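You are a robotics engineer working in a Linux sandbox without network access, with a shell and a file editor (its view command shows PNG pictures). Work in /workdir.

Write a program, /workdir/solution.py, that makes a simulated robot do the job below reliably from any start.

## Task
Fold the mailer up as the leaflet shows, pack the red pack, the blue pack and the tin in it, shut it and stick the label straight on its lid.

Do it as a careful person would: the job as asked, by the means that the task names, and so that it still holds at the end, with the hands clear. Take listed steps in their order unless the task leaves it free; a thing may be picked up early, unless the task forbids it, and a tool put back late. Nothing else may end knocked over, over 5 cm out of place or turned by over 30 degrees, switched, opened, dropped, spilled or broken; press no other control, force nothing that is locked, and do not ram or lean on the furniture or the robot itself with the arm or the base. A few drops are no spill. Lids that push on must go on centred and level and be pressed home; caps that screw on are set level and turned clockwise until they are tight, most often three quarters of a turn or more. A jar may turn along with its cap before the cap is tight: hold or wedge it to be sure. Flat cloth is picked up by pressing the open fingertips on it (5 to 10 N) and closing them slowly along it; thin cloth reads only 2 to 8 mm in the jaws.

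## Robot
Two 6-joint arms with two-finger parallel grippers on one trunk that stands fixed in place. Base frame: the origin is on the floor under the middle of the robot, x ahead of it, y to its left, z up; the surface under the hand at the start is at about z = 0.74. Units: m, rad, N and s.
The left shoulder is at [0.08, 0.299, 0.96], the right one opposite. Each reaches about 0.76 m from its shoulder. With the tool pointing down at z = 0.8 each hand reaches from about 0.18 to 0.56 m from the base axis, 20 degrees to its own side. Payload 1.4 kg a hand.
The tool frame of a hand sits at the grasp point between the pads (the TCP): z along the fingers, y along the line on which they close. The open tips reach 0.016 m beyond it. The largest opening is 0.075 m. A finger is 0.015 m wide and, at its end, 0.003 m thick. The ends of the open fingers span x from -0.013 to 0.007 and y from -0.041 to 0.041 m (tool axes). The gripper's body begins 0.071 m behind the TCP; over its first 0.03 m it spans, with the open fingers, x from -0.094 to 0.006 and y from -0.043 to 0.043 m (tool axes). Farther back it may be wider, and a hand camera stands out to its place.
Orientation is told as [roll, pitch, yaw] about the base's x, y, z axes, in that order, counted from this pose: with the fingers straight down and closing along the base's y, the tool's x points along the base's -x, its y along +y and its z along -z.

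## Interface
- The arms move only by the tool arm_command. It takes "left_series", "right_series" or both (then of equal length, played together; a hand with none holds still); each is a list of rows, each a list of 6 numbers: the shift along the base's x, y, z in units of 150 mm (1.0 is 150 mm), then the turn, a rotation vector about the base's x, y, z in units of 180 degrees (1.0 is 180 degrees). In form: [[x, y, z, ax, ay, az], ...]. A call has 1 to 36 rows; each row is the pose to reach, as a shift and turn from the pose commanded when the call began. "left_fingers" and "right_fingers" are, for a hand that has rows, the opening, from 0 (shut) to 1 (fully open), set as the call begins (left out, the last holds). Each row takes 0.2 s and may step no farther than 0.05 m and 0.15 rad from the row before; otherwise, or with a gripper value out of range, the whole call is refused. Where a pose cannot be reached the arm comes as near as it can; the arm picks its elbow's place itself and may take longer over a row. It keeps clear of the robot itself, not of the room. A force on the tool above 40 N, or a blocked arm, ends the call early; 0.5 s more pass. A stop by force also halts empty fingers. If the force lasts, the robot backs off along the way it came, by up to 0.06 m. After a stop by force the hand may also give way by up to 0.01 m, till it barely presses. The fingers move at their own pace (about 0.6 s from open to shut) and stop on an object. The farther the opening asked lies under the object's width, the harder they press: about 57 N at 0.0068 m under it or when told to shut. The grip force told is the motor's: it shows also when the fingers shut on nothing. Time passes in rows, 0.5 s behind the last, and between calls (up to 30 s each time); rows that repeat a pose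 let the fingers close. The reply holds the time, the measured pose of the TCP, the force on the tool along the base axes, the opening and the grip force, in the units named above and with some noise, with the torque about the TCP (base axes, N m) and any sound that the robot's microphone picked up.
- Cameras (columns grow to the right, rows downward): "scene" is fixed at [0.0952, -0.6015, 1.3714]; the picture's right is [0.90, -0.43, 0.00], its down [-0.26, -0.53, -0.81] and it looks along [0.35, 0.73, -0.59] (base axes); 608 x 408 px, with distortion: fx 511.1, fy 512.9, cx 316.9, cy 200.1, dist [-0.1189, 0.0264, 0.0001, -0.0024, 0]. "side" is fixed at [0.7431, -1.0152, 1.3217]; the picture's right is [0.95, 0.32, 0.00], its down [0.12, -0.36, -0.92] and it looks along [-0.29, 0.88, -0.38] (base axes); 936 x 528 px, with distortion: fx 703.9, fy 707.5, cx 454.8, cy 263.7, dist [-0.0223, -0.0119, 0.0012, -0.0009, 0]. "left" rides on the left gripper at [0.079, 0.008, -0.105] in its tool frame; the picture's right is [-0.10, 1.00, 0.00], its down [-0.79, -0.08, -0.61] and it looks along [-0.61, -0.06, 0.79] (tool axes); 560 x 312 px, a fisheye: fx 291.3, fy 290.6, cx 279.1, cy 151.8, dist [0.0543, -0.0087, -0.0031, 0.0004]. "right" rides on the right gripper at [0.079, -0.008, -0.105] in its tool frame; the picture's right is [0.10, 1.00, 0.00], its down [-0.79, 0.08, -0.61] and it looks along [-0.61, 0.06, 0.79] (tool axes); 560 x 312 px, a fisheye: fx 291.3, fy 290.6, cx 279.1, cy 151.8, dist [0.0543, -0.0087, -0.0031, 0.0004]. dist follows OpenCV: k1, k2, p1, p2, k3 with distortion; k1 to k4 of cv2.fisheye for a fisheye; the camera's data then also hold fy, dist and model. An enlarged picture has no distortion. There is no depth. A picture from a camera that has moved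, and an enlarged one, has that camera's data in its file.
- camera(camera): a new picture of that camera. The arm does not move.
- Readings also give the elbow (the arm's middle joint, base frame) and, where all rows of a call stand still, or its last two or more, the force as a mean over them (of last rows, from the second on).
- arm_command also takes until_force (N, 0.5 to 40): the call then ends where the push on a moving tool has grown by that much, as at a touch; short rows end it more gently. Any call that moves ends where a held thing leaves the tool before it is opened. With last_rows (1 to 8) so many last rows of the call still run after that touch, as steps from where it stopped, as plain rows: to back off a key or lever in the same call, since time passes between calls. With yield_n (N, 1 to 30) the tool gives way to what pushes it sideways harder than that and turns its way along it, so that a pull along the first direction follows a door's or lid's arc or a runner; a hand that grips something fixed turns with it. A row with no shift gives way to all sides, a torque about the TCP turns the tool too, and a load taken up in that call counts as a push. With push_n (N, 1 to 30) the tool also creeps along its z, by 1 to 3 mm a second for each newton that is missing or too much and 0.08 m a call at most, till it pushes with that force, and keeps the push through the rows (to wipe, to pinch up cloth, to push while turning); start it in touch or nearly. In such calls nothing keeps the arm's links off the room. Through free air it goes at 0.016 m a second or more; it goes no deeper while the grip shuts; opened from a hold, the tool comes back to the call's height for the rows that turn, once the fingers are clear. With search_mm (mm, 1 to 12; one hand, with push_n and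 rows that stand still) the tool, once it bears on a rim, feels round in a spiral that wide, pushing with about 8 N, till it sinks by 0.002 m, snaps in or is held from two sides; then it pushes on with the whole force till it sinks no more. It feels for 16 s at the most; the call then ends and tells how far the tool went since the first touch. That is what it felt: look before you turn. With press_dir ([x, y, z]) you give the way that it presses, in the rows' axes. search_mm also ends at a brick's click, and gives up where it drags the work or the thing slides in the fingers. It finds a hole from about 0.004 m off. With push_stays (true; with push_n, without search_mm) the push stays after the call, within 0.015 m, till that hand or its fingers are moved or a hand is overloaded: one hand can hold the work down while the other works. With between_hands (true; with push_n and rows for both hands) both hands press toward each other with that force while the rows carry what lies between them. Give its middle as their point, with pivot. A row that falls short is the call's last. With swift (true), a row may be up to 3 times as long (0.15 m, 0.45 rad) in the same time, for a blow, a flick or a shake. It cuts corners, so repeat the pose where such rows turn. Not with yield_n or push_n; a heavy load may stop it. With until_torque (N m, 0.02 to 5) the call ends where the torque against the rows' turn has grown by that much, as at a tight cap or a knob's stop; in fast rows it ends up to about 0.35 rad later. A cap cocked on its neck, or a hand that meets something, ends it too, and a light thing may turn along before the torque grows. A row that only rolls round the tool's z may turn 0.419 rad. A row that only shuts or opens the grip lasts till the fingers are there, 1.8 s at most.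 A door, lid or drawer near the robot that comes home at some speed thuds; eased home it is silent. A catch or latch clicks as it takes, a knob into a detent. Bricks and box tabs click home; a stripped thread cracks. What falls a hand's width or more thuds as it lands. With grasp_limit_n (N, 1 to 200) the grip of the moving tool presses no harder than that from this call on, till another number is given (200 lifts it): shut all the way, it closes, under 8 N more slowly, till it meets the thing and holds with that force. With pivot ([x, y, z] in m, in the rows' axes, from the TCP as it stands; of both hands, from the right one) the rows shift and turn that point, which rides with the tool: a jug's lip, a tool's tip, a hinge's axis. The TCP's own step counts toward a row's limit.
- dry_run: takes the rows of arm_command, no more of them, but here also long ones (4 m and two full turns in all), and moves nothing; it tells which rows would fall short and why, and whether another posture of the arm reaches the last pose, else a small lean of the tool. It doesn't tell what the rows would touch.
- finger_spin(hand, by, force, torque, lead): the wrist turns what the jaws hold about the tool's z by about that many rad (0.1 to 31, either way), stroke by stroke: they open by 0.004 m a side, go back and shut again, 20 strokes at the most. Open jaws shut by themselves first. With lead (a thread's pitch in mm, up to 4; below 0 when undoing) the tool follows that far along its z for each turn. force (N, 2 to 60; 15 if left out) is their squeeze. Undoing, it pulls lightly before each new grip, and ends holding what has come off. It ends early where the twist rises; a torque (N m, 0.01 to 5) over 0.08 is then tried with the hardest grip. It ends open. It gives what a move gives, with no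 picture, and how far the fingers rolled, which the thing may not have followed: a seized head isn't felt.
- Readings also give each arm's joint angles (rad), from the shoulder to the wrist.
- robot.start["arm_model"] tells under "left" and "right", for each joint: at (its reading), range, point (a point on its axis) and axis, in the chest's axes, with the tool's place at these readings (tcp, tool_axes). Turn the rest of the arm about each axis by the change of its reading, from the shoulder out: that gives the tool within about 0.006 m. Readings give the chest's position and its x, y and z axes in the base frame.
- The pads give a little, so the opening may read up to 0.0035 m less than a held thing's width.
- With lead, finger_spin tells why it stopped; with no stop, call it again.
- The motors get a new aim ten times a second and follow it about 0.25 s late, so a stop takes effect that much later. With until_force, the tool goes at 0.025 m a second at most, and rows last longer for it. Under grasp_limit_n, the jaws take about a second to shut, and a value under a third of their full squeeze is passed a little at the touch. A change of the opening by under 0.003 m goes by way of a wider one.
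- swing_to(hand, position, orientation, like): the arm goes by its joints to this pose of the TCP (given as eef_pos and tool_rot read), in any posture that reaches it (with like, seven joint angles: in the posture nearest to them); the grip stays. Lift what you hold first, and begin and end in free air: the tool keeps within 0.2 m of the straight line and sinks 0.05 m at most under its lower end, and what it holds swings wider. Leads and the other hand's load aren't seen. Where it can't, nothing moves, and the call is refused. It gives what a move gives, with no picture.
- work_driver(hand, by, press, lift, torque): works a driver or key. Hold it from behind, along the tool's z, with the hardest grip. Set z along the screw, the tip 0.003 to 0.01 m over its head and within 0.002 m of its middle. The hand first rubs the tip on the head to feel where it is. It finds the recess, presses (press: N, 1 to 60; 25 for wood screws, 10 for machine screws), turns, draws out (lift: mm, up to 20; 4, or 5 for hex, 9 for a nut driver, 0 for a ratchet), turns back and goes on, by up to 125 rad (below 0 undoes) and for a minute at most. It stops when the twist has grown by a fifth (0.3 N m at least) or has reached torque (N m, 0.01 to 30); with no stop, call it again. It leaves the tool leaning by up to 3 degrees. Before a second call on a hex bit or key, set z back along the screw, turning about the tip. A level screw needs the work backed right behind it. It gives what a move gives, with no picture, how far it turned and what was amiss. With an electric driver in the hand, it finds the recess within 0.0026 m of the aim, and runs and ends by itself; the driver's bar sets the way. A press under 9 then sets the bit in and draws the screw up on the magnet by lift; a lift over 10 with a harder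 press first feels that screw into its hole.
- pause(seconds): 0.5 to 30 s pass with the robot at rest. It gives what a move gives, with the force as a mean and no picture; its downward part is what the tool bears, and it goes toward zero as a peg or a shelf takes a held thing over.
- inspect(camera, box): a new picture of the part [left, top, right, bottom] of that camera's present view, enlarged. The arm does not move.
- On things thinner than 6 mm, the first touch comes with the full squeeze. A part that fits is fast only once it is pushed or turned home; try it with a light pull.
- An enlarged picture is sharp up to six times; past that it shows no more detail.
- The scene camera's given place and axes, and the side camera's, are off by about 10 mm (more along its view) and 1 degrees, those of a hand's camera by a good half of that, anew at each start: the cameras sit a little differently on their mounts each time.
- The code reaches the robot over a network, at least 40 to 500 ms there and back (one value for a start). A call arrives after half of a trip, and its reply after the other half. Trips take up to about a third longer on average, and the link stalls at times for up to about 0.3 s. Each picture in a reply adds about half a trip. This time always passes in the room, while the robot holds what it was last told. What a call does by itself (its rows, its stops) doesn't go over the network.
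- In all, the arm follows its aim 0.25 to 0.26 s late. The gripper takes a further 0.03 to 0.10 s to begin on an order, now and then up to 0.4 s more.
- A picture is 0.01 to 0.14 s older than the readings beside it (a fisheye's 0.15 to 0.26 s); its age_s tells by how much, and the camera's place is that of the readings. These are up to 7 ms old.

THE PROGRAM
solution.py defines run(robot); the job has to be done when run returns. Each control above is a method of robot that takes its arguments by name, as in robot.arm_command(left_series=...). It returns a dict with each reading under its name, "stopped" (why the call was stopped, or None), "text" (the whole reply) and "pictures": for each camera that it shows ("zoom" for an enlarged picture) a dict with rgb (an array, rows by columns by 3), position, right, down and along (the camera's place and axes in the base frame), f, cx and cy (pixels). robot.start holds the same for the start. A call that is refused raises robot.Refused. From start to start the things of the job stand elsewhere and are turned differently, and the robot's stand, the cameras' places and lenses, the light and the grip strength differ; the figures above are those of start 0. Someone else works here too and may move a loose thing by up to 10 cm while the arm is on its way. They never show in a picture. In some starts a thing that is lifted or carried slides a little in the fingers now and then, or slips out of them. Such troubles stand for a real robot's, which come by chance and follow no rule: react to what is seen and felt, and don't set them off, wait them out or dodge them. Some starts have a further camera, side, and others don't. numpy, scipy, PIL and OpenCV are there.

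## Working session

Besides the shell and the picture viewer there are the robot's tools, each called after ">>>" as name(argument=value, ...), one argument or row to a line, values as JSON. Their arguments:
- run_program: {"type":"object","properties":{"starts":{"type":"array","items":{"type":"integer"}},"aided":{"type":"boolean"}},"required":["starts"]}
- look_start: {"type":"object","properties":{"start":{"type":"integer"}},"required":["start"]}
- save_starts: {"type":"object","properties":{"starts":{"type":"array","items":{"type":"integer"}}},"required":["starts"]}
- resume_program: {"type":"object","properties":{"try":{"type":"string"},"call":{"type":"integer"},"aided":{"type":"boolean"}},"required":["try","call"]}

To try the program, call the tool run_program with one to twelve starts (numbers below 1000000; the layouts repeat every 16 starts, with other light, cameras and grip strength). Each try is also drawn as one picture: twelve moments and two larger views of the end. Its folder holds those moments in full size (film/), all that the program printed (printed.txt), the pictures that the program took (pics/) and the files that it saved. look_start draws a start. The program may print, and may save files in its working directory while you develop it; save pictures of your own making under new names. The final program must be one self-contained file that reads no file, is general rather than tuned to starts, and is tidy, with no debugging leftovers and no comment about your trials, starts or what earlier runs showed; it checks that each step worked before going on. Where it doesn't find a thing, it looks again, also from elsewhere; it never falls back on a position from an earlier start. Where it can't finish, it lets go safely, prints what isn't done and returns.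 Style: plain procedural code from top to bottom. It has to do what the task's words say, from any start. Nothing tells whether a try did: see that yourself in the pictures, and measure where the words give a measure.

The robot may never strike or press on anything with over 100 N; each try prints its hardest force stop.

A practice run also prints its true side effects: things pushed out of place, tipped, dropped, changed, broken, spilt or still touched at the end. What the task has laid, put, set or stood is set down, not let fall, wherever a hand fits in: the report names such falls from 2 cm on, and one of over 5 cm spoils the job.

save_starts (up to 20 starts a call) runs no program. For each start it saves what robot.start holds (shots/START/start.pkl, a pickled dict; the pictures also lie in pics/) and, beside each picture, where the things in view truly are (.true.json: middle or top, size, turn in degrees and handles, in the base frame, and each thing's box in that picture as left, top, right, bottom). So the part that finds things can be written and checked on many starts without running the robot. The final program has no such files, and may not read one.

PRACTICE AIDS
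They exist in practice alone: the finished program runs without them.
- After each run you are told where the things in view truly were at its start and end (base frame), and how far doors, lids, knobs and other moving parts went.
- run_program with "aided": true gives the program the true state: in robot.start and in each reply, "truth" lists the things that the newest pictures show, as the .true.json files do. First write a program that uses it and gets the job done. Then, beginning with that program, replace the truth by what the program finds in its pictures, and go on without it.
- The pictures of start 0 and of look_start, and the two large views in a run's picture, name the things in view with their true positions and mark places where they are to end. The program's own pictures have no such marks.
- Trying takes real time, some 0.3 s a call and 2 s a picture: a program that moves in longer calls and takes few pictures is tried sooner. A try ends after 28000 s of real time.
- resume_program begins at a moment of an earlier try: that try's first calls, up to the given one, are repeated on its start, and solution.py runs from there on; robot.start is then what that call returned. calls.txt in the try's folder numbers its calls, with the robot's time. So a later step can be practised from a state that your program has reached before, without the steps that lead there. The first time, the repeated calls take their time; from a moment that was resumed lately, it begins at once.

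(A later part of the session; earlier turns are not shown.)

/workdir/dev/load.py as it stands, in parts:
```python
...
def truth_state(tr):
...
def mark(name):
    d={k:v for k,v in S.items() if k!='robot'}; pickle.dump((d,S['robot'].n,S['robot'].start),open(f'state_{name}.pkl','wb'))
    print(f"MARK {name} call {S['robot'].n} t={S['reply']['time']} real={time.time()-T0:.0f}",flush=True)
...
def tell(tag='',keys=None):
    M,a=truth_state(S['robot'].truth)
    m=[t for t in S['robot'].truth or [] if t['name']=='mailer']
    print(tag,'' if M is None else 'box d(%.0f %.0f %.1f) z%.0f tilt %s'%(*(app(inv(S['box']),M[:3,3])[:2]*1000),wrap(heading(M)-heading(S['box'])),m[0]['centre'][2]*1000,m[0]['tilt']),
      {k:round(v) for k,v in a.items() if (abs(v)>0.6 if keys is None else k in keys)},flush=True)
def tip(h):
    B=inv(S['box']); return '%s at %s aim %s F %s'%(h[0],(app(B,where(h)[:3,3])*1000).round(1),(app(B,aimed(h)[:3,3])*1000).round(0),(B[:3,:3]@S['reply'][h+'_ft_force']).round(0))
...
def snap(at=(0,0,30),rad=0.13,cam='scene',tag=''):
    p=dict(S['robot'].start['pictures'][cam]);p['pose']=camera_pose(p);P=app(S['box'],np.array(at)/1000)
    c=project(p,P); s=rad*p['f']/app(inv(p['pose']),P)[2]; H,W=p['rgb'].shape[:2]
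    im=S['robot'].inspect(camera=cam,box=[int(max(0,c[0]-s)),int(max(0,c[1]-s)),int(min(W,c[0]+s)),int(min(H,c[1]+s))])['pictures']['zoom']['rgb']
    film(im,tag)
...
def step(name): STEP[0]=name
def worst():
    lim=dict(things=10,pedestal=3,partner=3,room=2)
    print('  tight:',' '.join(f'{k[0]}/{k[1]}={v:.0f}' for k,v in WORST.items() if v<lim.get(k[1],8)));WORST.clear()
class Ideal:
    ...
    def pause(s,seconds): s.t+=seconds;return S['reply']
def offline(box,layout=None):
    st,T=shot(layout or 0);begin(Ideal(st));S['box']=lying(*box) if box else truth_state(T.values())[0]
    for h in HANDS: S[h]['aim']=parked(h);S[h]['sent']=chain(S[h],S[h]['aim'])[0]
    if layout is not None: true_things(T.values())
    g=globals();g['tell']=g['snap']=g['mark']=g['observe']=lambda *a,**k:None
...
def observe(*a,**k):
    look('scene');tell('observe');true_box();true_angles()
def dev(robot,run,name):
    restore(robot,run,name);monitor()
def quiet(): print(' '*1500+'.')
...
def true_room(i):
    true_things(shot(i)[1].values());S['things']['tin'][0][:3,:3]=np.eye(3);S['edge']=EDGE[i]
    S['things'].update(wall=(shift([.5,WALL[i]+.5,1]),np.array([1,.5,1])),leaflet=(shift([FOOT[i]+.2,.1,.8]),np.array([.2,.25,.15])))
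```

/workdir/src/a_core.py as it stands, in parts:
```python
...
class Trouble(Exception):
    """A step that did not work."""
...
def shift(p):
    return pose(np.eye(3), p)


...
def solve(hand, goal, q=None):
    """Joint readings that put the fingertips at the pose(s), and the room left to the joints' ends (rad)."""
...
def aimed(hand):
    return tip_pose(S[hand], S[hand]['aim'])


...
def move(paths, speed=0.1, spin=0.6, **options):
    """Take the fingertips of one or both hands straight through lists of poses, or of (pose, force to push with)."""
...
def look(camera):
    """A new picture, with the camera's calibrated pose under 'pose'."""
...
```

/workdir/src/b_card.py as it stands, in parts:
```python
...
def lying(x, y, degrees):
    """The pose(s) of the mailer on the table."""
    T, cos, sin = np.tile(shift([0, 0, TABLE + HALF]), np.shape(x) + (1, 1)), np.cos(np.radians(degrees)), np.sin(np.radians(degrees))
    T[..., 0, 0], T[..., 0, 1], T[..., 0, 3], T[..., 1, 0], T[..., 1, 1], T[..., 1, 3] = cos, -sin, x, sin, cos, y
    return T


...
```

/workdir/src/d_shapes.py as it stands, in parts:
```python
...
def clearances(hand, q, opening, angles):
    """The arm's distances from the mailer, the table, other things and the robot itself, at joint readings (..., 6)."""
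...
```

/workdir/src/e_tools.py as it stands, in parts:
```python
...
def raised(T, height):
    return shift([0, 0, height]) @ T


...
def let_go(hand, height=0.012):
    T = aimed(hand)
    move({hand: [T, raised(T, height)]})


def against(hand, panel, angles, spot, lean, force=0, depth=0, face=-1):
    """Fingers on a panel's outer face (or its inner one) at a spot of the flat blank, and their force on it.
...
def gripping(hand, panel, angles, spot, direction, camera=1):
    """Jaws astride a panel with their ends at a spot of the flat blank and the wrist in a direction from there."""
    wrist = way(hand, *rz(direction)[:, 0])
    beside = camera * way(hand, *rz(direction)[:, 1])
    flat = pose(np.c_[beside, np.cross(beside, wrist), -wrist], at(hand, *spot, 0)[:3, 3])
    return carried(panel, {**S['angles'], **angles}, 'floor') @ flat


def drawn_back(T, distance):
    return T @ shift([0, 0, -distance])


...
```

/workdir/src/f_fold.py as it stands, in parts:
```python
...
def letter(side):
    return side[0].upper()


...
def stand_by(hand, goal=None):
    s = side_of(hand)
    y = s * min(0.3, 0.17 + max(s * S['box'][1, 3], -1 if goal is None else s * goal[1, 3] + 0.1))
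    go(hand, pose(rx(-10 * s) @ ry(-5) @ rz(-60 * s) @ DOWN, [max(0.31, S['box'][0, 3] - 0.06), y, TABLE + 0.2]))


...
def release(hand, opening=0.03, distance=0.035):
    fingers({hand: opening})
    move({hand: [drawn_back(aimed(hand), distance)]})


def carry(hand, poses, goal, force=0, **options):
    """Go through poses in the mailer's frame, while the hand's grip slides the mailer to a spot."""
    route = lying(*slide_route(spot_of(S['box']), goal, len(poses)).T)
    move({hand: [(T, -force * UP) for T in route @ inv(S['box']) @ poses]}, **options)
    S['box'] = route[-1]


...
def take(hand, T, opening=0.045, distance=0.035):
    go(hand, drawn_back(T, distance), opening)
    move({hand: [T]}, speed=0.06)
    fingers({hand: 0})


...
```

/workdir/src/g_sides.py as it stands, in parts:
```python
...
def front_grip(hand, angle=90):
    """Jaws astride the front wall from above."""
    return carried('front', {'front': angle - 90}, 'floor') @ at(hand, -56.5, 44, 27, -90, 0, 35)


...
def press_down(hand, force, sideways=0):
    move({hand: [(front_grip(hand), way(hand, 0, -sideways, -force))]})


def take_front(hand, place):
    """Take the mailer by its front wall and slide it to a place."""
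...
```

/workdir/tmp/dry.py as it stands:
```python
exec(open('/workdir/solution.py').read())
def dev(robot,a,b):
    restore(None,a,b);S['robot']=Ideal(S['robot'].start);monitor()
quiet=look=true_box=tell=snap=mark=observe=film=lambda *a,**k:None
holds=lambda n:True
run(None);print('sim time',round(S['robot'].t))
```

View /workdir/tmp/film0.jpg

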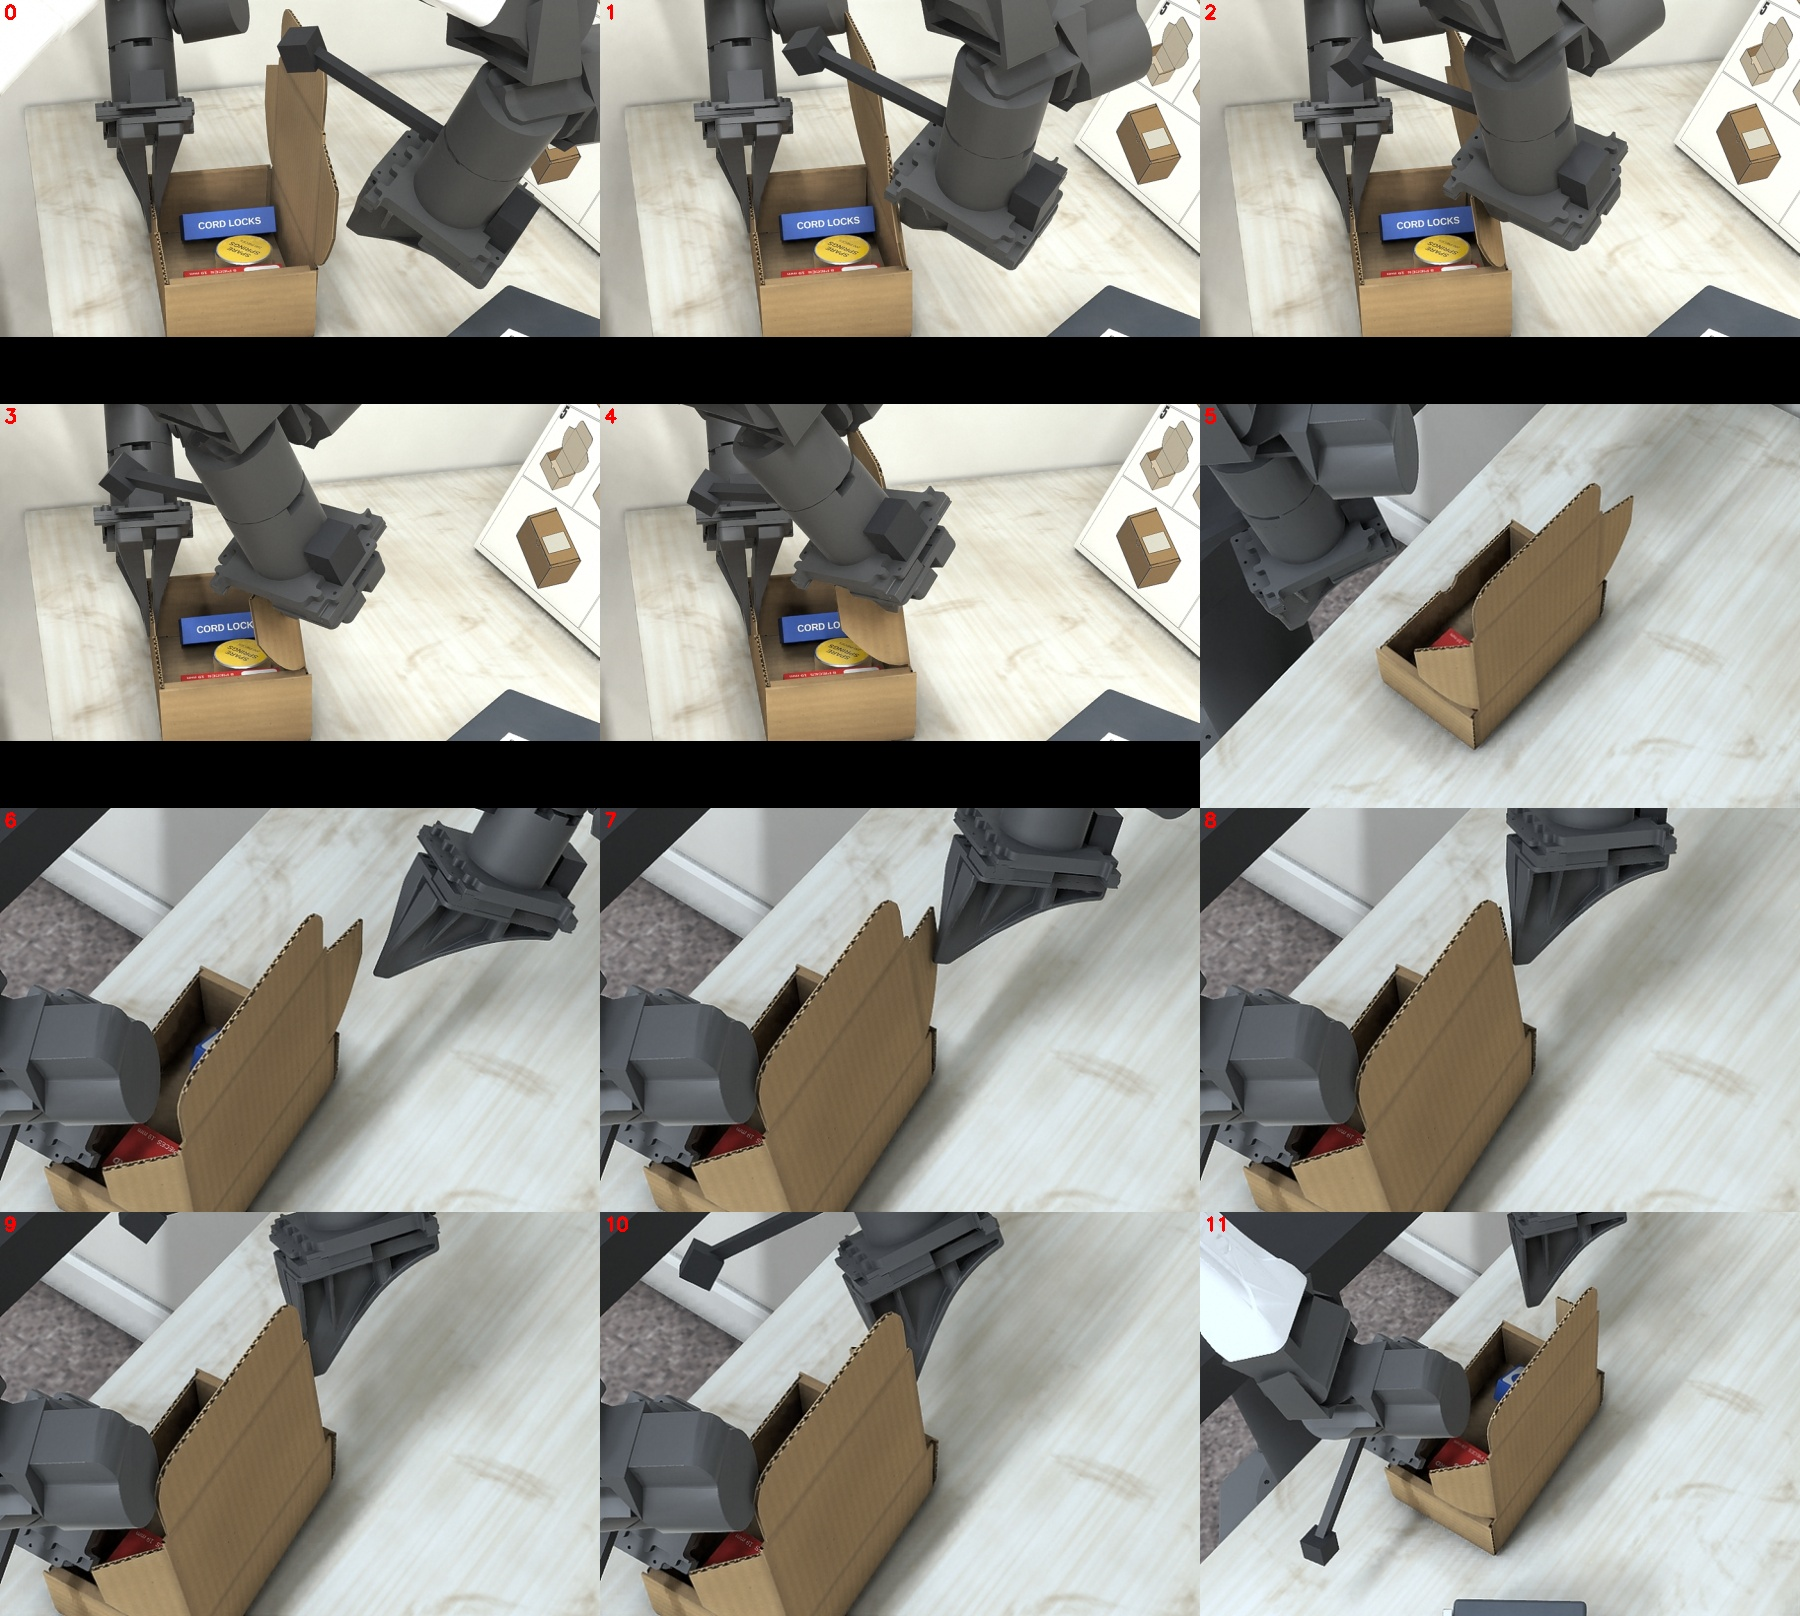

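View /workdir/tmp/film1.jpg

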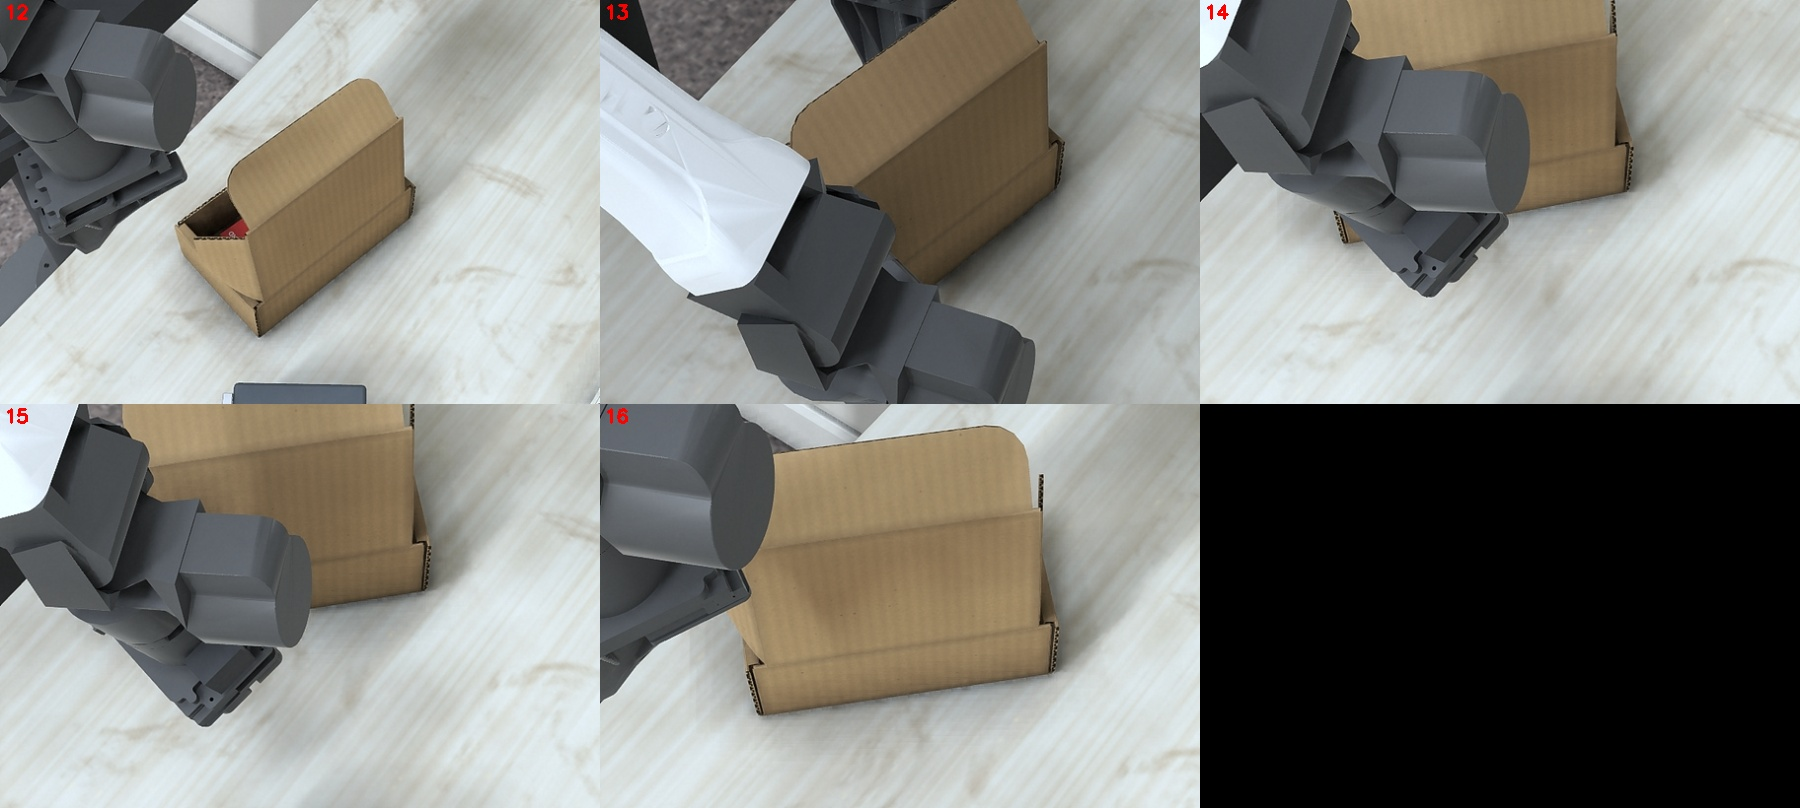

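```bash
cd /workdir; cat > tmp/t1.py <<'E'
exec(open('/workdir/dev/load.py').read())
offline((.39,.0,0),12);true_room(12)
for n in WARES: del S['things'][n]
del S['things']['feeder']
W=dict(front=90,back=91)
for s in 'LR': W.update({'front ear '+s:90,'back ear '+s:90,'outer '+s:90,'top '+s:90,'inner '+s:90,'wing '+s:90})
S['angles']=W
def tuck_grip(hand,lid,tuck,d,cam,spot=(252,50)):
    return gripping(hand,'tuck',{'lid':lid,'tuck':tuck},spot,d,cam)
B=[(0,0),(3,45),(3,90),(3,132),(50,85),(29,78)]
for d,cam in((68,-1),(76,-1),(82,-1),(70,1),(80,1)):
 print(d,cam)
 for x in(.39,.43,.47):
  for y in(-.1,-.04,.02):
    o=[]
    for a in(-25,-15,-5,5):
        S['box']=lying(x,y,a);P=[tuck_grip('left',*b,d,cam) for b in B];P=[drawn_back(P[0],.04)]+P+[drawn_back(P[-1],.04)];q,r=solve('left',P);c=clearances('left',q,.003,W)
        o.append('%5.2f@%d/%3d'%(r.min(),r.argmin(),1000*min(c['pedestal'].min(),c['table'].min())) if r.min()>-.05 else ' '*11)
    if ''.join(o).strip():print('  ',x,'%5.2f'%y,*o)
S['box']=lying(.41,-.04,0);S['right']['aim']=solve('right',front_grip('right'))[0];S['right']['opening']=.003
for a,leans in((120,[(45,-32,18),(30,-32,22),(20,-35,22),(45,-28,25)]),(158,[(45,-40,10),(45,-40,22),(30,-42,20),(15,-46,20),(60,-36,22),(0,-50,15)])):
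  for lean in leans:
    A={**W,'wing L':a};T=against('left','wing L',A,(166,124),lean)[0];q,r=solve('left',T);print(a,lean,r.round(2),{k:round(1000*v) for k,v in clearances('left',q,0,A).items()})
E
python3 tmp/t1.py
```

```text
68 -1
76 -1
82 -1
70 1
80 1
120 (45, -32, 18) 0.64 {'mailer': 1, 'body': 13, 'table': 109, 'things': 209, 'pedestal': 126, 'partner': 41}
120 (30, -32, 22) 0.88 {'mailer': 1, 'body': 13, 'table': 108, 'things': 213, 'pedestal': 112, 'partner': 53}
120 (20, -35, 22) 0.93 {'mailer': 1, 'body': 12, 'table': 108, 'things': 207, 'pedestal': 100, 'partner': 57}
120 (45, -28, 25) 0.63 {'mailer': 1, 'body': 15, 'table': 109, 'things': 224, 'pedestal': 136, 'partner': 58}
158 (45, -40, 10) 0.64 {'mailer': 1, 'body': 11, 'table': 108, 'things': 194, 'pedestal': 127, 'partner': -2}
158 (45, -40, 22) 0.58 {'mailer': 1, 'body': 14, 'table': 109, 'things': 204, 'pedestal': 129, 'partner': 15}
158 (30, -42, 20) 0.85 {'mailer': 1, 'body': 12, 'table': 108, 'things': 198, 'pedestal': 112, 'partner': 16}
158 (15, -46, 20) 0.91 {'mailer': 1, 'body': 11, 'table': 107, 'things': 190, 'pedestal': 101, 'partner': 28}
158 (60, -36, 22) 0.33 {'mailer': 0, 'body': 14, 'table': 109, 'things': 209, 'pedestal': 154, 'partner': 28}
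158 (0, -50, 15) 0.96 {'mailer': 1, 'body': 10, 'table': 107, 'things': 177, 'pedestal': 96, 'partner': 35}
```

```bash
cd /workdir; python3 - <<'E'
exec(open('tmp/t1.py').read().split('B=[')[0])
for d,cam in((60,-1),(68,-1),(76,-1),(84,-1),(70,1)):
 print(d,cam)
 for x in(.39,.46):
  for y in(-.14,-.07,0):
    o=[]
    for a in(-25,-15,-5,5,15):
        S['box']=lying(x,y,a);A=np.arange(-20,150,5);P=[tuck_grip('left',3,t,d,cam) for t in A];q,r=solve('left',P);k=A[r>0.03]
        o.append('%4d..%3d'%(k.min(),k.max()) if len(k) else ' '*9)
    print('  ',x,'%5.2f'%y,*o)
E
```

```text
60 -1
   0.39 -0.14    0..100  -20.. 95   40.. 90   50.. 85   55.. 80
   0.39 -0.07   -5.. 90  -20.. 90   10.. 80   40.. 75   55.. 70
   0.39  0.00    0.. 85  -15.. 85  -20.. 80   15.. 75   45.. 65
   0.46 -0.14   25..110    5..105   30..100   45.. 95   55.. 90
   0.46 -0.07   20..100    0..100  -20.. 95   35.. 90   50.. 80
   0.46  0.00   20.. 95    0.. 90  -20.. 90    0.. 85   40.. 80
68 -1
   0.39 -0.14    0..105   15..100   45.. 95   50.. 85   55.. 80
   0.39 -0.07   -5.. 95  -20.. 90   25.. 85   45.. 80   55.. 70
   0.39  0.00   10.. 90  -20.. 85  -20.. 85   30.. 75   45.. 65
   0.46 -0.14   30..120    0..120   35..110   50..105   55.. 95
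   0.46 -0.07   30..100   -5..105   10..100   40.. 95   50.. 85
   0.46  0.00   35.. 90    0.. 95  -20.. 95   20.. 90   45.. 80
76 -1
   0.39 -0.14   -5..115   35..115   50..110   55.. 95   60.. 85
   0.39 -0.07    0.. 95  -20..100   40.. 95   50.. 85   55.. 70
   0.39  0.00   30.. 70  -15.. 90  -20.. 85   40.. 80   50.. 65
   0.46 -0.14   40..125   20..135   45..135   55..125   55..110
   0.46 -0.07   45.. 95   -5..110   30..110   50..105   55.. 95
   0.46  0.00             10.. 95  -20..100   35.. 95   50.. 85
84 -1
   0.39 -0.14  -20..130   50..145   55..145   60..140   60..100
   0.39 -0.07   25.. 45   25..115   50..115   55..100   60.. 70
   0.39  0.00              0.. 45   30.. 95   50.. 85   55.. 60
   0.46 -0.14   55..105   45..145   55..145   60..145   60..145
   0.46 -0.07            -20..125   50..145   55..145   60..130
   0.46  0.00             45.. 45   10..115   50..120   55..105
70 1
   0.39 -0.14    0.. 90  -20.. 85  -20.. 80  -20.. 80  -20.. 80
   0.39 -0.07    0.. 85  -20.. 80  -20.. 75  -20.. 70  -20.. 70
   0.39  0.00   65.. 85  -10.. 80  -20.. 75  -20.. 70  -20.. 65
   0.46 -0.14   20..100    0..100  -20.. 95  -20.. 90  -20.. 90
   0.46 -0.07   20.. 90    0.. 90  -20.. 85  -20.. 80  -20.. 80
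   0.46  0.00   75.. 85    5.. 85  -20.. 80  -20.. 75  -20.. 75
```

```bash
cd /workdir; cat > src/i_shut.py <<'E'
# ---------------------------------------------------------------- shutting the lid

def wing_path(hand, start=0):
    """A finger's way as it folds a wing over; the lid gives to the push, first forward and then backward."""
    wing, marks = 'wing ' + letter(hand), [start - 18, start + 25, 100, 160]
    return [against(hand, wing, {wing: a, 'back': np.interp(a, marks, [min(S['angles']['back'], 91), 92.5, 92, 91]),
                                 'lid': np.interp(a, marks, [0, 7, 6, -3])}, (166, 124),
                    [np.interp(a, [-18, 90, 160], values) for values in ([40, 40, 20], [6, -22, -44], [32, 24, 20])],
                    np.interp(a, marks, [0, 3.8 if start < 20 else 1.5, 2.2, 3.2]))
            for a in np.linspace(marks[0], marks[-1], 9)]


def fold_wing(hand):
    step('wing')  #DEV
    path = wing_path(hand, S['angles'].get('wing ' + letter(hand), 0))
    go(hand, shift(way(hand, 0, 0.035, 0)) @ path[0][0], 0)
    for i in range(0,8,2): move({hand: path[i:i+2]}, speed=0.08, spin=0.8);tell('  wing ' + tip(hand), ['back', 'lid', 'wing ' + letter(hand)])  #DEV
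    move({hand: path[-1:]}, speed=0.08, spin=0.8, wait=12)
    tell('  wing ' + tip(hand), ['back', 'lid', 'wing ' + letter(hand)])  #DEV
    move({hand: [path[-2][0], path[-3][0], shift(way(hand, -0.035, 0.01, 0)) @ path[-3][0]]}, spin=0.9)
    S['angles']['wing ' + letter(hand)] = 90


def tuck_grip(angle):
    return gripping('left', 'tuck', {'tuck': angle}, (252, 48), 62, -1)


def crease_tuck():
    step('crease')  #DEV
    take('left', tuck_grip(0))
    S['angles'].update(lid=4, tuck=42)
    move({'left': [tuck_grip(40), tuck_grip(76)]}, spin=0.8, wait=10)
    tell('  crease ' + tip('left'), ['back', 'lid', 'tuck'])  #DEV
    move({'left': [tuck_grip(42)]}, spin=0.9)
    release('left', 0.04, 0.05)


def on_tuck(lid, tuck, force=0):
    lean = (-10, np.interp(lid + tuck, [90, 185], [-12, -32]), 25)
    return against('left', 'tuck', {'lid': lid, 'tuck': tuck}, (256, 25), lean, force)


def on_lid(lid, force=0):
    return against('right', 'lid', {'lid': lid}, (200, 35), (0, 2, 28), force)


def tuck_in():
    """One finger bends the tuck flap well in, another brings the lid down, and presses it home."""
    step('tuck')  #DEV
    K=['front','back', 'lid', 'tuck', 'wing L', 'wing R']  #DEV
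    go('right', on_lid(-12)[0], 0)
    go('left', on_tuck(0, 15)[0], 0)
    for lid, tuck, right, left in ((4, 60, -1.2, 1.5), (4, 90, -1, 3), (4, 122, 1.5, 4.3), (15, 122, 4.5, 4), (32, 122, 3, 3.7),
                                   (50, 120, 2.5, 3.5), (68, 117, 2.5, 3)):
        move({'left': [on_tuck(lid, tuck, left)], 'right': [on_lid(lid, right)]}, speed=0.06)
        look('scene');tell('  tuck ' + tip('left')+tip('right'), K)  #DEV
    snap(cam='side')  #DEV
    move({'left': [shift(way('left', -0.03, 0.01, 0.02)) @ aimed('left')]})
    look('scene');tell('  left off ' + tip('right'), K);snap(cam='side')  #DEV
    move({'right': [on_lid(90, 3)]}, speed=0.04)
    look('scene');tell('  pressed ' + tip('right'), K)  #DEV
    move({'right': [on_lid(90, 7)]}, speed=0.04, wait=15)
    look('scene');tell('  pressed ' + tip('right'), K);snap(cam='side')  #DEV
    S['angles'].update(lid=90, tuck=90)
    let_go('right', 0.04)
E
cat > solution.py <<'E'
LIMIT=900
exec(open('/workdir/dev/load.py').read())
def run(robot):
    dev(robot,'057_start12','packed')
    try:
        take_front('left',np.array([.39,.04,-5]));press_down('left',12);observe();fold_wing('right');stand_by('right');observe()
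        if S['angles']['wing R']<78: fold_wing('right');stand_by('right')
        press_down('left',0);release('left',.03,.05);stand_by('left');observe()
        take_front('right',np.array([.39,-.04,-6]));press_down('right',12);observe();fold_wing('left');observe()
        if S['angles']['wing L']<78: fold_wing('left');observe()
        carry('right',[front_grip('right')]*2,np.array([.39,-.02,-12]));press_down('right',8);observe()
        crease_tuck();press_down('right',0);release('right',.03,.05);observe();snap((0,0,80),.18);mark('creased')
        tuck_in();stand_by('right');stand_by('left');observe();snap();S['reply']=S['robot'].pause(seconds=5);observe();mark('shut')
    except Trouble as e: print('TROUBLE',STEP,e);snap()
    worst();quiet();quiet()
E
python3 tmp/dry.py | cut -c1-300
```

```text
  tight: tuck l/pedestal=1
sim time 126
```

>>> resume_program(
  try="057_start12",
  call=275,
  aided=true,
)

```text
start 12: the program ran to its end; ended at 754 s after 83 calls; force stops 0; side effects: none; picture: runs/060_start12/film.png
truly, at the start (base frame, m): mailer middle [0.352, 0.043, 0.741], turned -74.0 degrees; red pack middle [0.355, 0.411, 0.751], turned -101.0 degrees; mailer inside top [0.356, 0.044, 0.743], turned -74.0 degrees; blue pack middle [0.44, 0.308, 0.751], turned 23.0 degrees; tin middle [0.558, 0.309, 0.75], turned 139.0 degrees; label middle [0.511, -0.24, 0.815], turned -55.0 degrees; mailer right front ear middle [0.304, -0.093, 0.741], turned to -0.0 degrees (shut 90.0, open 0.0); mailer front wall middle [0.27, 0.02, 0.741], turned to 0.0 degrees (shut 90.0, open 0.0); mailer right outer wall middle [0.387, -0.077, 0.741], turned to -0.0 degrees (shut 90.0, open 0.0); mailer right wall top middle [0.396, -0.108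, 0.741], turned to 0.0 degrees (shut 90.0, open 0.0); mailer right inner wall middle [0.404, -0.139, 0.741], turned to 0.0 degrees (shut 90.0, open 0.0); mailer left inner wall middle [0.3, 0.225, 0.741], turned to 0.0 degrees (shut 90.0, open 0.0); mailer left wall top middle [0.309, 0.194, 0.741], turned to 0.0 degrees (shut 90.0, open 0.0); mailer left front ear middle [0.239, 0.133, 0.741], turned to -0.0 degrees (shut 90.0, open 0.0); mailer left outer wall middle [0.318, 0.163, 0.741], turned to -0.0 degrees (shut 90.0, open 0.0); mailer right back ear middle [0.465, -0.046, 0.741], turned to 0.0 degrees (shut 90.0, open 0.0)
truly, at the end (base frame, m): mailer middle [0.254, -0.008, 0.741], turned -71.0 degrees; red pack middle [0.271, -0.049, 0.754], turned -165.0 degrees; mailer inside top [0.258, -0.007, 0.743], turned -71.0 degrees; blue pack middle [0.241, 0.05, 0.754], turned 22.0 degrees; tin middle [0.274, 0.006, 0.753], turned 146.0 degrees; label middle [0.511, -0.24, 0.815], turned -55.0 degrees; mailer right lid wing middle [0.312, -0.08, 0.854], turned to 86.3 degrees (shut 90.0, open 0.0); mailer left lid wing middle [0.256, 0.083, 0.854], turned to 87.4 degrees (shut 90.0, open 0.0); mailer tuck flap middle [0.286, 0.002, 0.929], turned to 37.0 degrees (shut 90.0, open 0.0); mailer right wall top middle [0.285, -0.096, 0.8], turned to 80.4 degrees (shut 90.0, open 0.0); mailer lid middle [0.304, 0.009, 0.854], turned to 1.8 degrees (shut 90.0, open 0.0); mailer left wall top middle [0.224, 0.079, 0.8], turned to 81.3 degrees (shut 90.0, open 0.0); mailer right outer wall middle [0.286, -0.099, 0.771], turned to 89.6 degrees (shut 90.0, open 0.0); mailer right inner wall middle [0.283, -0.092, 0.772], turned to 98.8 degrees (shut 90.0, open 0.0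); mailer left outer wall middle [0.223, 0.082, 0.771], turned to 89.6 degrees (shut 90.0, open 0.0); mailer left inner wall middle [0.226, 0.076, 0.772], turned to 97.9 degrees (shut 90.0, open 0.0)
truly, parts that move: mailer right front ear turns from 90 (shut) to 0 (open) degrees: -0 at the start, -0 to -0 on the way, -0 at the end; mailer front wall turns from 90 (shut) to 0 (open) degrees: 0 at the start, 0 to 90.6 on the way, 90 at the end; mailer right outer wall turns from 90 (shut) to 0 (open) degrees: -0 at the start, -0 to 89.6 on the way, 89.6 at the end; mailer right wall top turns from 90 (shut) to 0 (open) degrees: 0 at the start, 0 to 80.4 on the way, 80.4 at the end; mailer right inner wall turns from 90 (shut) to 0 (open) degrees: 0 at the start, 0 to 98.8 on the way, 98.8 at the end; mailer left inner wall turns from 90 (shut) to 0 (open) degrees: 0 at the start, 0 to 98 on the way, 97.9 at the end; mailer left wall top turns from 90 (shut) to 0 (open) degrees: 0 at the start, 0 to 81.3 on the way, 81.3 at the end; mailer left front ear turns from 90 (shut) to 0 (open) degrees: -0 at the start, -0 to -0 on the way, -0 at the end
                                                                                                                                                                                                                                                                                                                                                                                                                                                                                                                                                                                                                                                                                                                                                                                                                                                                                                                                                                                                                                    .
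                                                                                                                                                                                                                                                                                                                                                                                                                                                                                                                                                                                                                                                                                                                                                                                                                                                                                                                                                                                                                                                                                                                                                                                                                                                                                                                                                                                                                                                                                                                                                            .
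```

```bash
cd /workdir; sed -i 's/| cut -c1-230/| sed "s,outer .:90 ,,g; s,top .:8. ,,g; s,inner .:9. ,,g; s,[fb]e[LR]:90 ,,g; s, z742,,"| cut -c1-230/' log; ./log 45
```

```text
 carried l at [-59.4 44.7 25.6] aim [-56 44 27] F [2 -1 0] box d(-6 0 0.8) {front:91 back:87 wing L:1 inner R:99}
observe box d(-6 0 1.1) {front:91 back:87 wing L:1 inner R:99}
 wing r at [58.5 -121.5 107.7] aim [58 -125 110] F [4 -0 0] box d(-4 3 0.3) {back:87 wing R:8}
 wing r at [19.2 -109.9 105.8] aim [21 -116 105] F [3 -1 0] box d(-4 3 -0.1) {lid:6 wing R:55 back:92}
 wing r at [6.8 -85 105.1] aim [7 -89 103] F [2 0 -0] box d(-4 3 -0.1) {lid:3 wing R:97 back:92}
 wing r at [23.1 -61.1 106.9] aim [24 -58 108] F [-3 -4 0] box d(-4 3 -0.1) {lid:-4 wing R:134 back:91}
 wing r at [40.4 -55.5 106.7] aim [39 -49 110] F [-2 -2 0] box d(-4 4 0.6) {lid:-5 wing R:154 back:89}
observe box d(-4 4 0.5) {front:90 back:89 lid:-2 wing L:1 wing R:87}
observe box d(-2 1 1.3) {wing L:1 wing R:87 back:88}
 carried r at [-57.6 -41.5 26.9] aim [-57 -44 27] F [1 3 -0] box d(-4 11 1.0) {front:90 back:89 wing R:86}
observe box d(-5 10 1.0) {front:90 back:89 wing R:86}
 wing l at [56.7 122.4 105.4] aim [55 125 110] F [4 1 0] box d(-2 3 1.2) {wing L:6 back:92}
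 wing l at [23 111 105.6] aim [21 115 105] F [4 3 -0] box d(-3 3 1.4) tilt 1 {wing L:49 back:99}
 wing l at [8.6 84.2 105 ] aim [8 88 103] F [1 1 -0] box d(-3 3 1.4) tilt 1 {lid:2 wing L:97 back:92}
 wing l at [23 56.9 111 ] aim [24 58 109] F [-0 1 -0] box d(-2 3 1.0) {lid:-4 wing L:135 back:91}
 wing l at [38.4 51.6 108.9] aim [39 49 110] F [-1 1 0] box d(-2 3 0.6) {lid:-5 wing L:156 back:90}
observe box d(-2 3 0.8) {front:90 lid:-1 wing L:88 back:90}
observe box d(-5 6 0.9) {front:90 lid:-1 wing L:88 back:90}
 crease l at [17.2 48.4 172.8] aim [21 48 172] F [-0 2 2] box d(-2 3 0.7) {lid:6 tuck:72 back:90}
observe box d(-3 7 0.7) {front:90 lid:1 tuck:38 wing L:88 wing R:86 back:90}
MARK creased call 326 t=698.7 real=179
 tuck l at [28.5 24.8 184.9] aim [23 25 186] F [4 -0 2]r at [64.2 -36.8 141.4] aim [58 -35 144] F [2 2 0] box d(-2 3 0.6) {back:90 lid:9 tuck:38 wing L:88 wing R:86}
 tuck l at [20.9 27 164.9] aim [17 25 168] F [3 0 1]r at [62.5 -36.8 141.4] aim [58 -35 144] F [2 1 -0] box d(-33 1 7.6) {back:90 lid:5 tuck:38 wing L:88 wing R:86}
 tuck l at [32.2 33.6 143.4] aim [21 25 151] F [4 -1 1]r at [52.5 -34.9 139.1] aim [58 -35 144] F [-1 -0 0] box d(-33 1 7.6) {back:90 lid:3 tuck:38 wing L:88 wing R:86}
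 tuck l at [17.3 33.3 141.2] aim [3 25 143] F [2 -0 1]r at [19.5 -35.4 132.2] aim [41 -35 142] F [3 2 -0] box d(-45 0 9.6) {back:90 lid:5 tuck:38 wing L:88 wing R:86}
 tuck l at [2.1 29.3 134.4] aim [-20 25 124] F [3 -0 2]r at [2.7 -36.5 124.8] aim [17 -35 134] F [2 1 -1] box d(-60 -3 11.6) {back:91 lid:7 tuck:38 wing L:88 wing R:86}
 tuck l at [-9.3 24.5 120.3] aim [-39 25 98] F [2 0 3]r at [-12.2 -37 109.5] aim [-5 -35 117] F [3 1 1] box d(-78 -9 14.6) {back:91 lid:10 tuck:37 wing L:88 wing R:86}
 tuck l at [-25 24.2 84.8] aim [-49 25 66] F [0 -0 2]r at [-27.4 -40.4 84.3] aim [-21 -35 94] F [3 2 -1] box d(-118 -21 26.6) {back:91 lid:4 tuck:37 wing L:87 wing R:86}
 left off r at [-30.5 -40.6 83.5] aim [-21 -35 94] F [0 1 1] box d(-127 -21 30.6) z746 tilt 10 {back:91 lid:3 wing L:87 wing R:86}
 pressed r at [-32.8 -42.9 49.2] aim [-29 -35 61] F [-0 0 1] box d(-128 -21 31.6) z745 tilt 9 {back:91 lid:3 wing L:87 wing R:86}
 pressed r at [-36.6 -52.3 35.5] aim [-29 -35 61] F [-1 -1 1] box d(-132 -23 30.6) z744 tilt 8 {back:91 lid:3 wing L:87 wing R:86}
observe box d(-132 -23 30.8) {lid:2 tuck:37 wing L:87 wing R:86 back:91}
observe box d(-1 2 0.6) {lid:2 tuck:37 wing L:87 wing R:86 back:91}
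MARK shut call 358 t=753.4 real=266
 tight:tuck l/pedestal=-6
03:24
```

```bash
cd /workdir; cat pics; python3 - <<'E'
import cv2,glob,numpy as np
f=sorted(glob.glob('runs/060*/pics/*_scene.png'))[-12:-8]
cv2.imwrite('tmp/a.jpg',np.hstack([cv2.imread(x)[:,150:520] for x in f]))
E
```

```text
cat: pics: Is a directory
```

View /workdir/tmp/a.jpg

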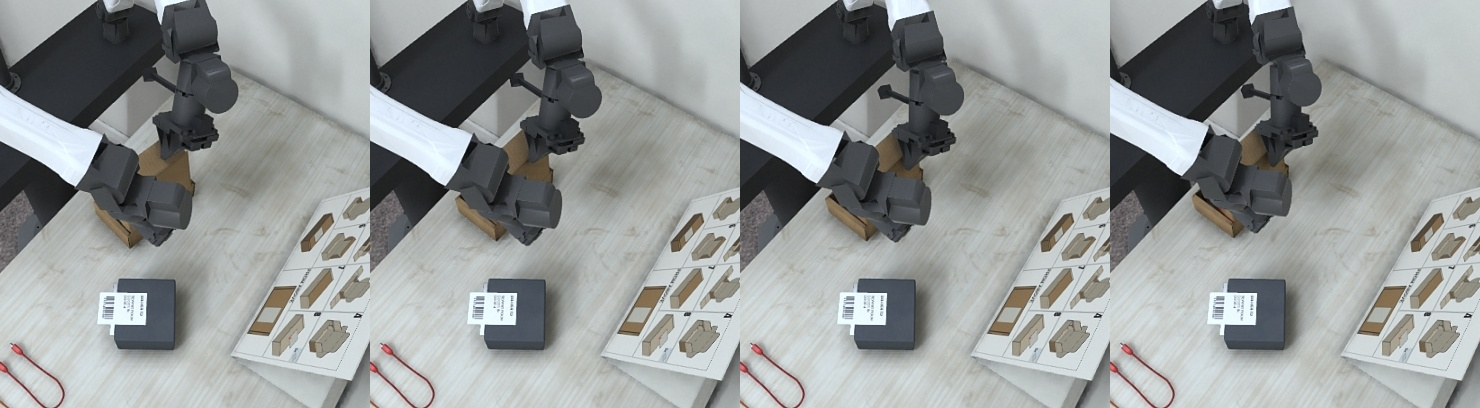

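```bash
cd /workdir; python3 - <<'E'
s=open('src/i_shut.py').read()
a=s.index('def crease_tuck');b=s.index("    snap(cam='side')  #DEV")
s=s[:a]+'''def crease_tuck():
    step('crease')  #DEV
    take('left', tuck_grip(0))
    S['angles'].update(lid=4, tuck=76)
    move({'left': [tuck_grip(40), (tuck_grip(78), -UP)]}, spin=0.8)
    tell('  crease ' + tip('left'), ['back', 'lid', 'tuck'])  #DEV


def on_tuck(lid, tuck, force=0):
    lean = (-25, np.interp(lid + tuck, [90, 185], [-10, -30]), 25)
    return against('right', 'tuck', {'lid': lid, 'tuck': tuck}, (256, 15), lean, force)


def on_lid(lid, force=0):
    return against('left', 'lid', {'lid': lid}, (200, 25), (0, np.interp(lid, [0, 60], [-4, 2]), 32), force)


def tuck_in():
    """One finger bends the tuck flap well in, another brings the lid down, and presses it home."""
    step('tuck')  #DEV
    K=['front','back', 'lid', 'tuck', 'wing L', 'wing R']  #DEV
    go('right', raised(on_tuck(4, 76)[0], 0.015), 0)
    move({'right': [on_tuck(4, 76, 2)]}, speed=0.05)
    release('left', 0.016, 0.05)
    look('scene');tell('  tuck ' + tip('right'), K)  #DEV
    go('left', on_lid(-10)[0], 0)
    for lid, tuck, left, right in ((3, 98, -1, 3), (3, 122, 1.5, 4.3), (15, 122, 4.5, 4), (32, 122, 3, 3.7),
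                                   (50, 120, 2.5, 3.5), (68, 117, 2.5, 3)):
        move({'right': [on_tuck(lid, tuck, right)], 'left': [on_lid(lid, left)]}, speed=0.06)
        look('side');tell('  tuck ' + tip('left')+tip('right'), K)  #DEV
        if np.linalg.norm(truth_state(S['robot'].truth)[0][:2,3]-S['box'][:2,3])>.025 if S['robot'].truth else 0: raise Trouble('slid')  #DEV
'''+s[b:].replace("'left'","'X'").replace("'right'","'left'").replace("'X'","'right'")
open('src/i_shut.py','w').write(s)
E
sed -i "s/np.array(\[.39,-.02,-12\])/np.array([.41,-.02,-8])/" solution.py;python3 tmp/dry.py | cut -c1-300
```

```text
TROUBLE ['tuck'] the left hand cannot reach [ 0.5  -0.01  0.88]
  tight: 
sim time 86
```

```bash
cd /workdir; sed -i "s/(200, 25), (0, np.interp(lid, \[0, 60\], \[-4, 2\]), 32)/(206, 30), (0, np.interp(lid, [0, 60], [-12, -4]), 32)/; s/on_lid(-10)/on_lid(-8)/" src/i_shut.py; sed -i "s/np.array(\[.41,-.02,-8\])/np.array([.40,-.03,-6])/" solution.py;python3 tmp/dry.py | cut -c1-300
```

```text
  tight: tuck r/pedestal=-11
sim time 118
```

```bash
cd /workdir; for y in -45 -60 30 45; do sed -i "s/lean = (-\?[0-9]*, np.interp(lid + tuck/lean = ($y, np.interp(lid + tuck/" src/i_shut.py; echo $y; python3 tmp/dry.py | cut -c1-300; done
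```

```text
-45
  tight: tuck r/pedestal=0 tuck l/partner=3
sim time 116
-60
  tight: tuck r/partner=-2 tuck l/partner=-9
sim time 116
30
  tight: 
sim time 120
45
  tight: 
sim time 121
```

```bash
cd /workdir; sed -i "s/lean = (-\?[0-9]*, np.interp(lid + tuck/lean = (35, np.interp(lid + tuck/" src/i_shut.py; sed -i "/for i in range(0,8,2)/d; s/move({hand: path\[-1:\]}, speed=0.08/move({hand: path}, speed=0.07/" src/i_shut.py; python3 tmp/dry.py | cut -c1-300
```

```text
  tight: 
sim time 115
```

>>> resume_program(
  try="057_start12",
  call=275,
  aided=true,
)

```text
start 12: the program ran to its end; ended at 713 s after 59 calls; force stops 0; side effects: mailer lid is still touched; mailer flap is still touched; picture: runs/061_start12/film.png
truly, at the start (base frame, m): mailer middle [0.352, 0.043, 0.741], turned -74.0 degrees; red pack middle [0.355, 0.411, 0.751], turned -101.0 degrees; mailer inside top [0.356, 0.044, 0.743], turned -74.0 degrees; blue pack middle [0.44, 0.308, 0.751], turned 23.0 degrees; tin middle [0.558, 0.309, 0.75], turned 139.0 degrees; label middle [0.511, -0.24, 0.815], turned -55.0 degrees; mailer right front ear middle [0.304, -0.093, 0.741], turned to -0.0 degrees (shut 90.0, open 0.0); mailer front wall middle [0.27, 0.02, 0.741], turned to 0.0 degrees (shut 90.0, open 0.0); mailer right outer wall middle [0.387, -0.077, 0.741], turned to -0.0 degrees (shut 90.0, open 0.0); mailer right wall top middle [0.396, -0.108, 0.741], turned to 0.0 degrees (shut 90.0, open 0.0); mailer right inner wall middle [0.404, -0.139, 0.741], turned to 0.0 degrees (shut 90.0, open 0.0); mailer left inner wall middle [0.3, 0.225, 0.741], turned to 0.0 degrees (shut 90.0, open 0.0); mailer left wall top middle [0.309, 0.194,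 0.741], turned to 0.0 degrees (shut 90.0, open 0.0); mailer left front ear middle [0.239, 0.133, 0.741], turned to -0.0 degrees (shut 90.0, open 0.0); mailer left outer wall middle [0.318, 0.163, 0.741], turned to -0.0 degrees (shut 90.0, open 0.0); mailer right back ear middle [0.465, -0.046, 0.741], turned to 0.0 degrees (shut 90.0, open 0.0)
truly, at the end (base frame, m): mailer middle [0.344, -0.033, 0.741], turned -52.0 degrees; red pack middle [0.37, -0.07, 0.754], turned -144.0 degrees; mailer inside top [0.348, -0.031, 0.743], turned -52.0 degrees; blue pack middle [0.319, 0.018, 0.754], turned 38.0 degrees; tin middle [0.355, -0.014, 0.753], turned 166.0 degrees; label middle [0.511, -0.24, 0.815], turned -55.0 degrees; mailer lid middle [0.378, -0.007, 0.853], turned to 11.7 degrees (shut 90.0, open 0.0); mailer tuck flap middle [0.35, -0.029, 0.895], turned to 102.0 degrees (shut 90.0, open 0.0); mailer left lid wing middle [0.307, 0.05, 0.849], turned to 79.2 degrees (shut 90.0, open 0.0); mailer back wall middle [0.388, 0.001, 0.771], turned to 91.3 degrees (shut 90.0, open 0.0); mailer right lid wing middle [0.415, -0.088, 0.849], turned to 84.8 degrees (shut 90.0, open 0.0); mailer front wall middle [0.3, -0.068, 0.77], turned to 90.1 degrees (shut 90.0, open 0.0); mailer right wall top middle [0.401, -0.106, 0.8], turned to 80.4 degrees (shut 90.0, open 0.0); mailer right inner wall middle [0.399, -0.103, 0.772], turned to 98.8 degrees (shut 90.0, open 0.0); mailer right outer wall middle [0.404, -0.109, 0.771], turned to 89.6 degrees (shut 90.0, open 0.0); mailer left wall top middle [0.287, 0.04, 0.8], turned to 81.6 degrees (shut 90.0, open 0.0)
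truly, parts that move: mailer right front ear turns from 90 (shut) to 0 (open) degrees: -0 at the start, -0 to -0 on the way, -0 at the end; mailer front wall turns from 90 (shut) to 0 (open) degrees: 0 at the start, 0 to 90.6 on the way, 90.1 at the end; mailer right outer wall turns from 90 (shut) to 0 (open) degrees: -0 at the start, -0 to 89.6 on the way, 89.6 at the end; mailer right wall top turns from 90 (shut) to 0 (open) degrees: 0 at the start, 0 to 80.4 on the way, 80.4 at the end; mailer right inner wall turns from 90 (shut) to 0 (open) degrees: 0 at the start, 0 to 98.8 on the way, 98.8 at the end; mailer left inner wall turns from 90 (shut) to 0 (open) degrees: 0 at the start, 0 to 98 on the way, 97.6 at the end; mailer left wall top turns from 90 (shut) to 0 (open) degrees: 0 at the start, 0 to 81.6 on the way, 81.6 at the end; mailer left front ear turns from 90 (shut) to 0 (open) degrees: -0 at the start, -0 to -0 on the way, -0 at the end
                                                                                                                                                                                                                                                                                                                                                                                                                                                                                                                                                                                                                                                                                                                                                                                                                                                                                                                                                                                                                                    .
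                                                                                                                                                                                                                                                                                                                                                                                                                                                                                                                                                                                                                                                                                                                                                                                                                                                                                                                                                                                                                                                                                                                                                                                                                                                                                                                                                                                                                                                                                                                                                            .
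```

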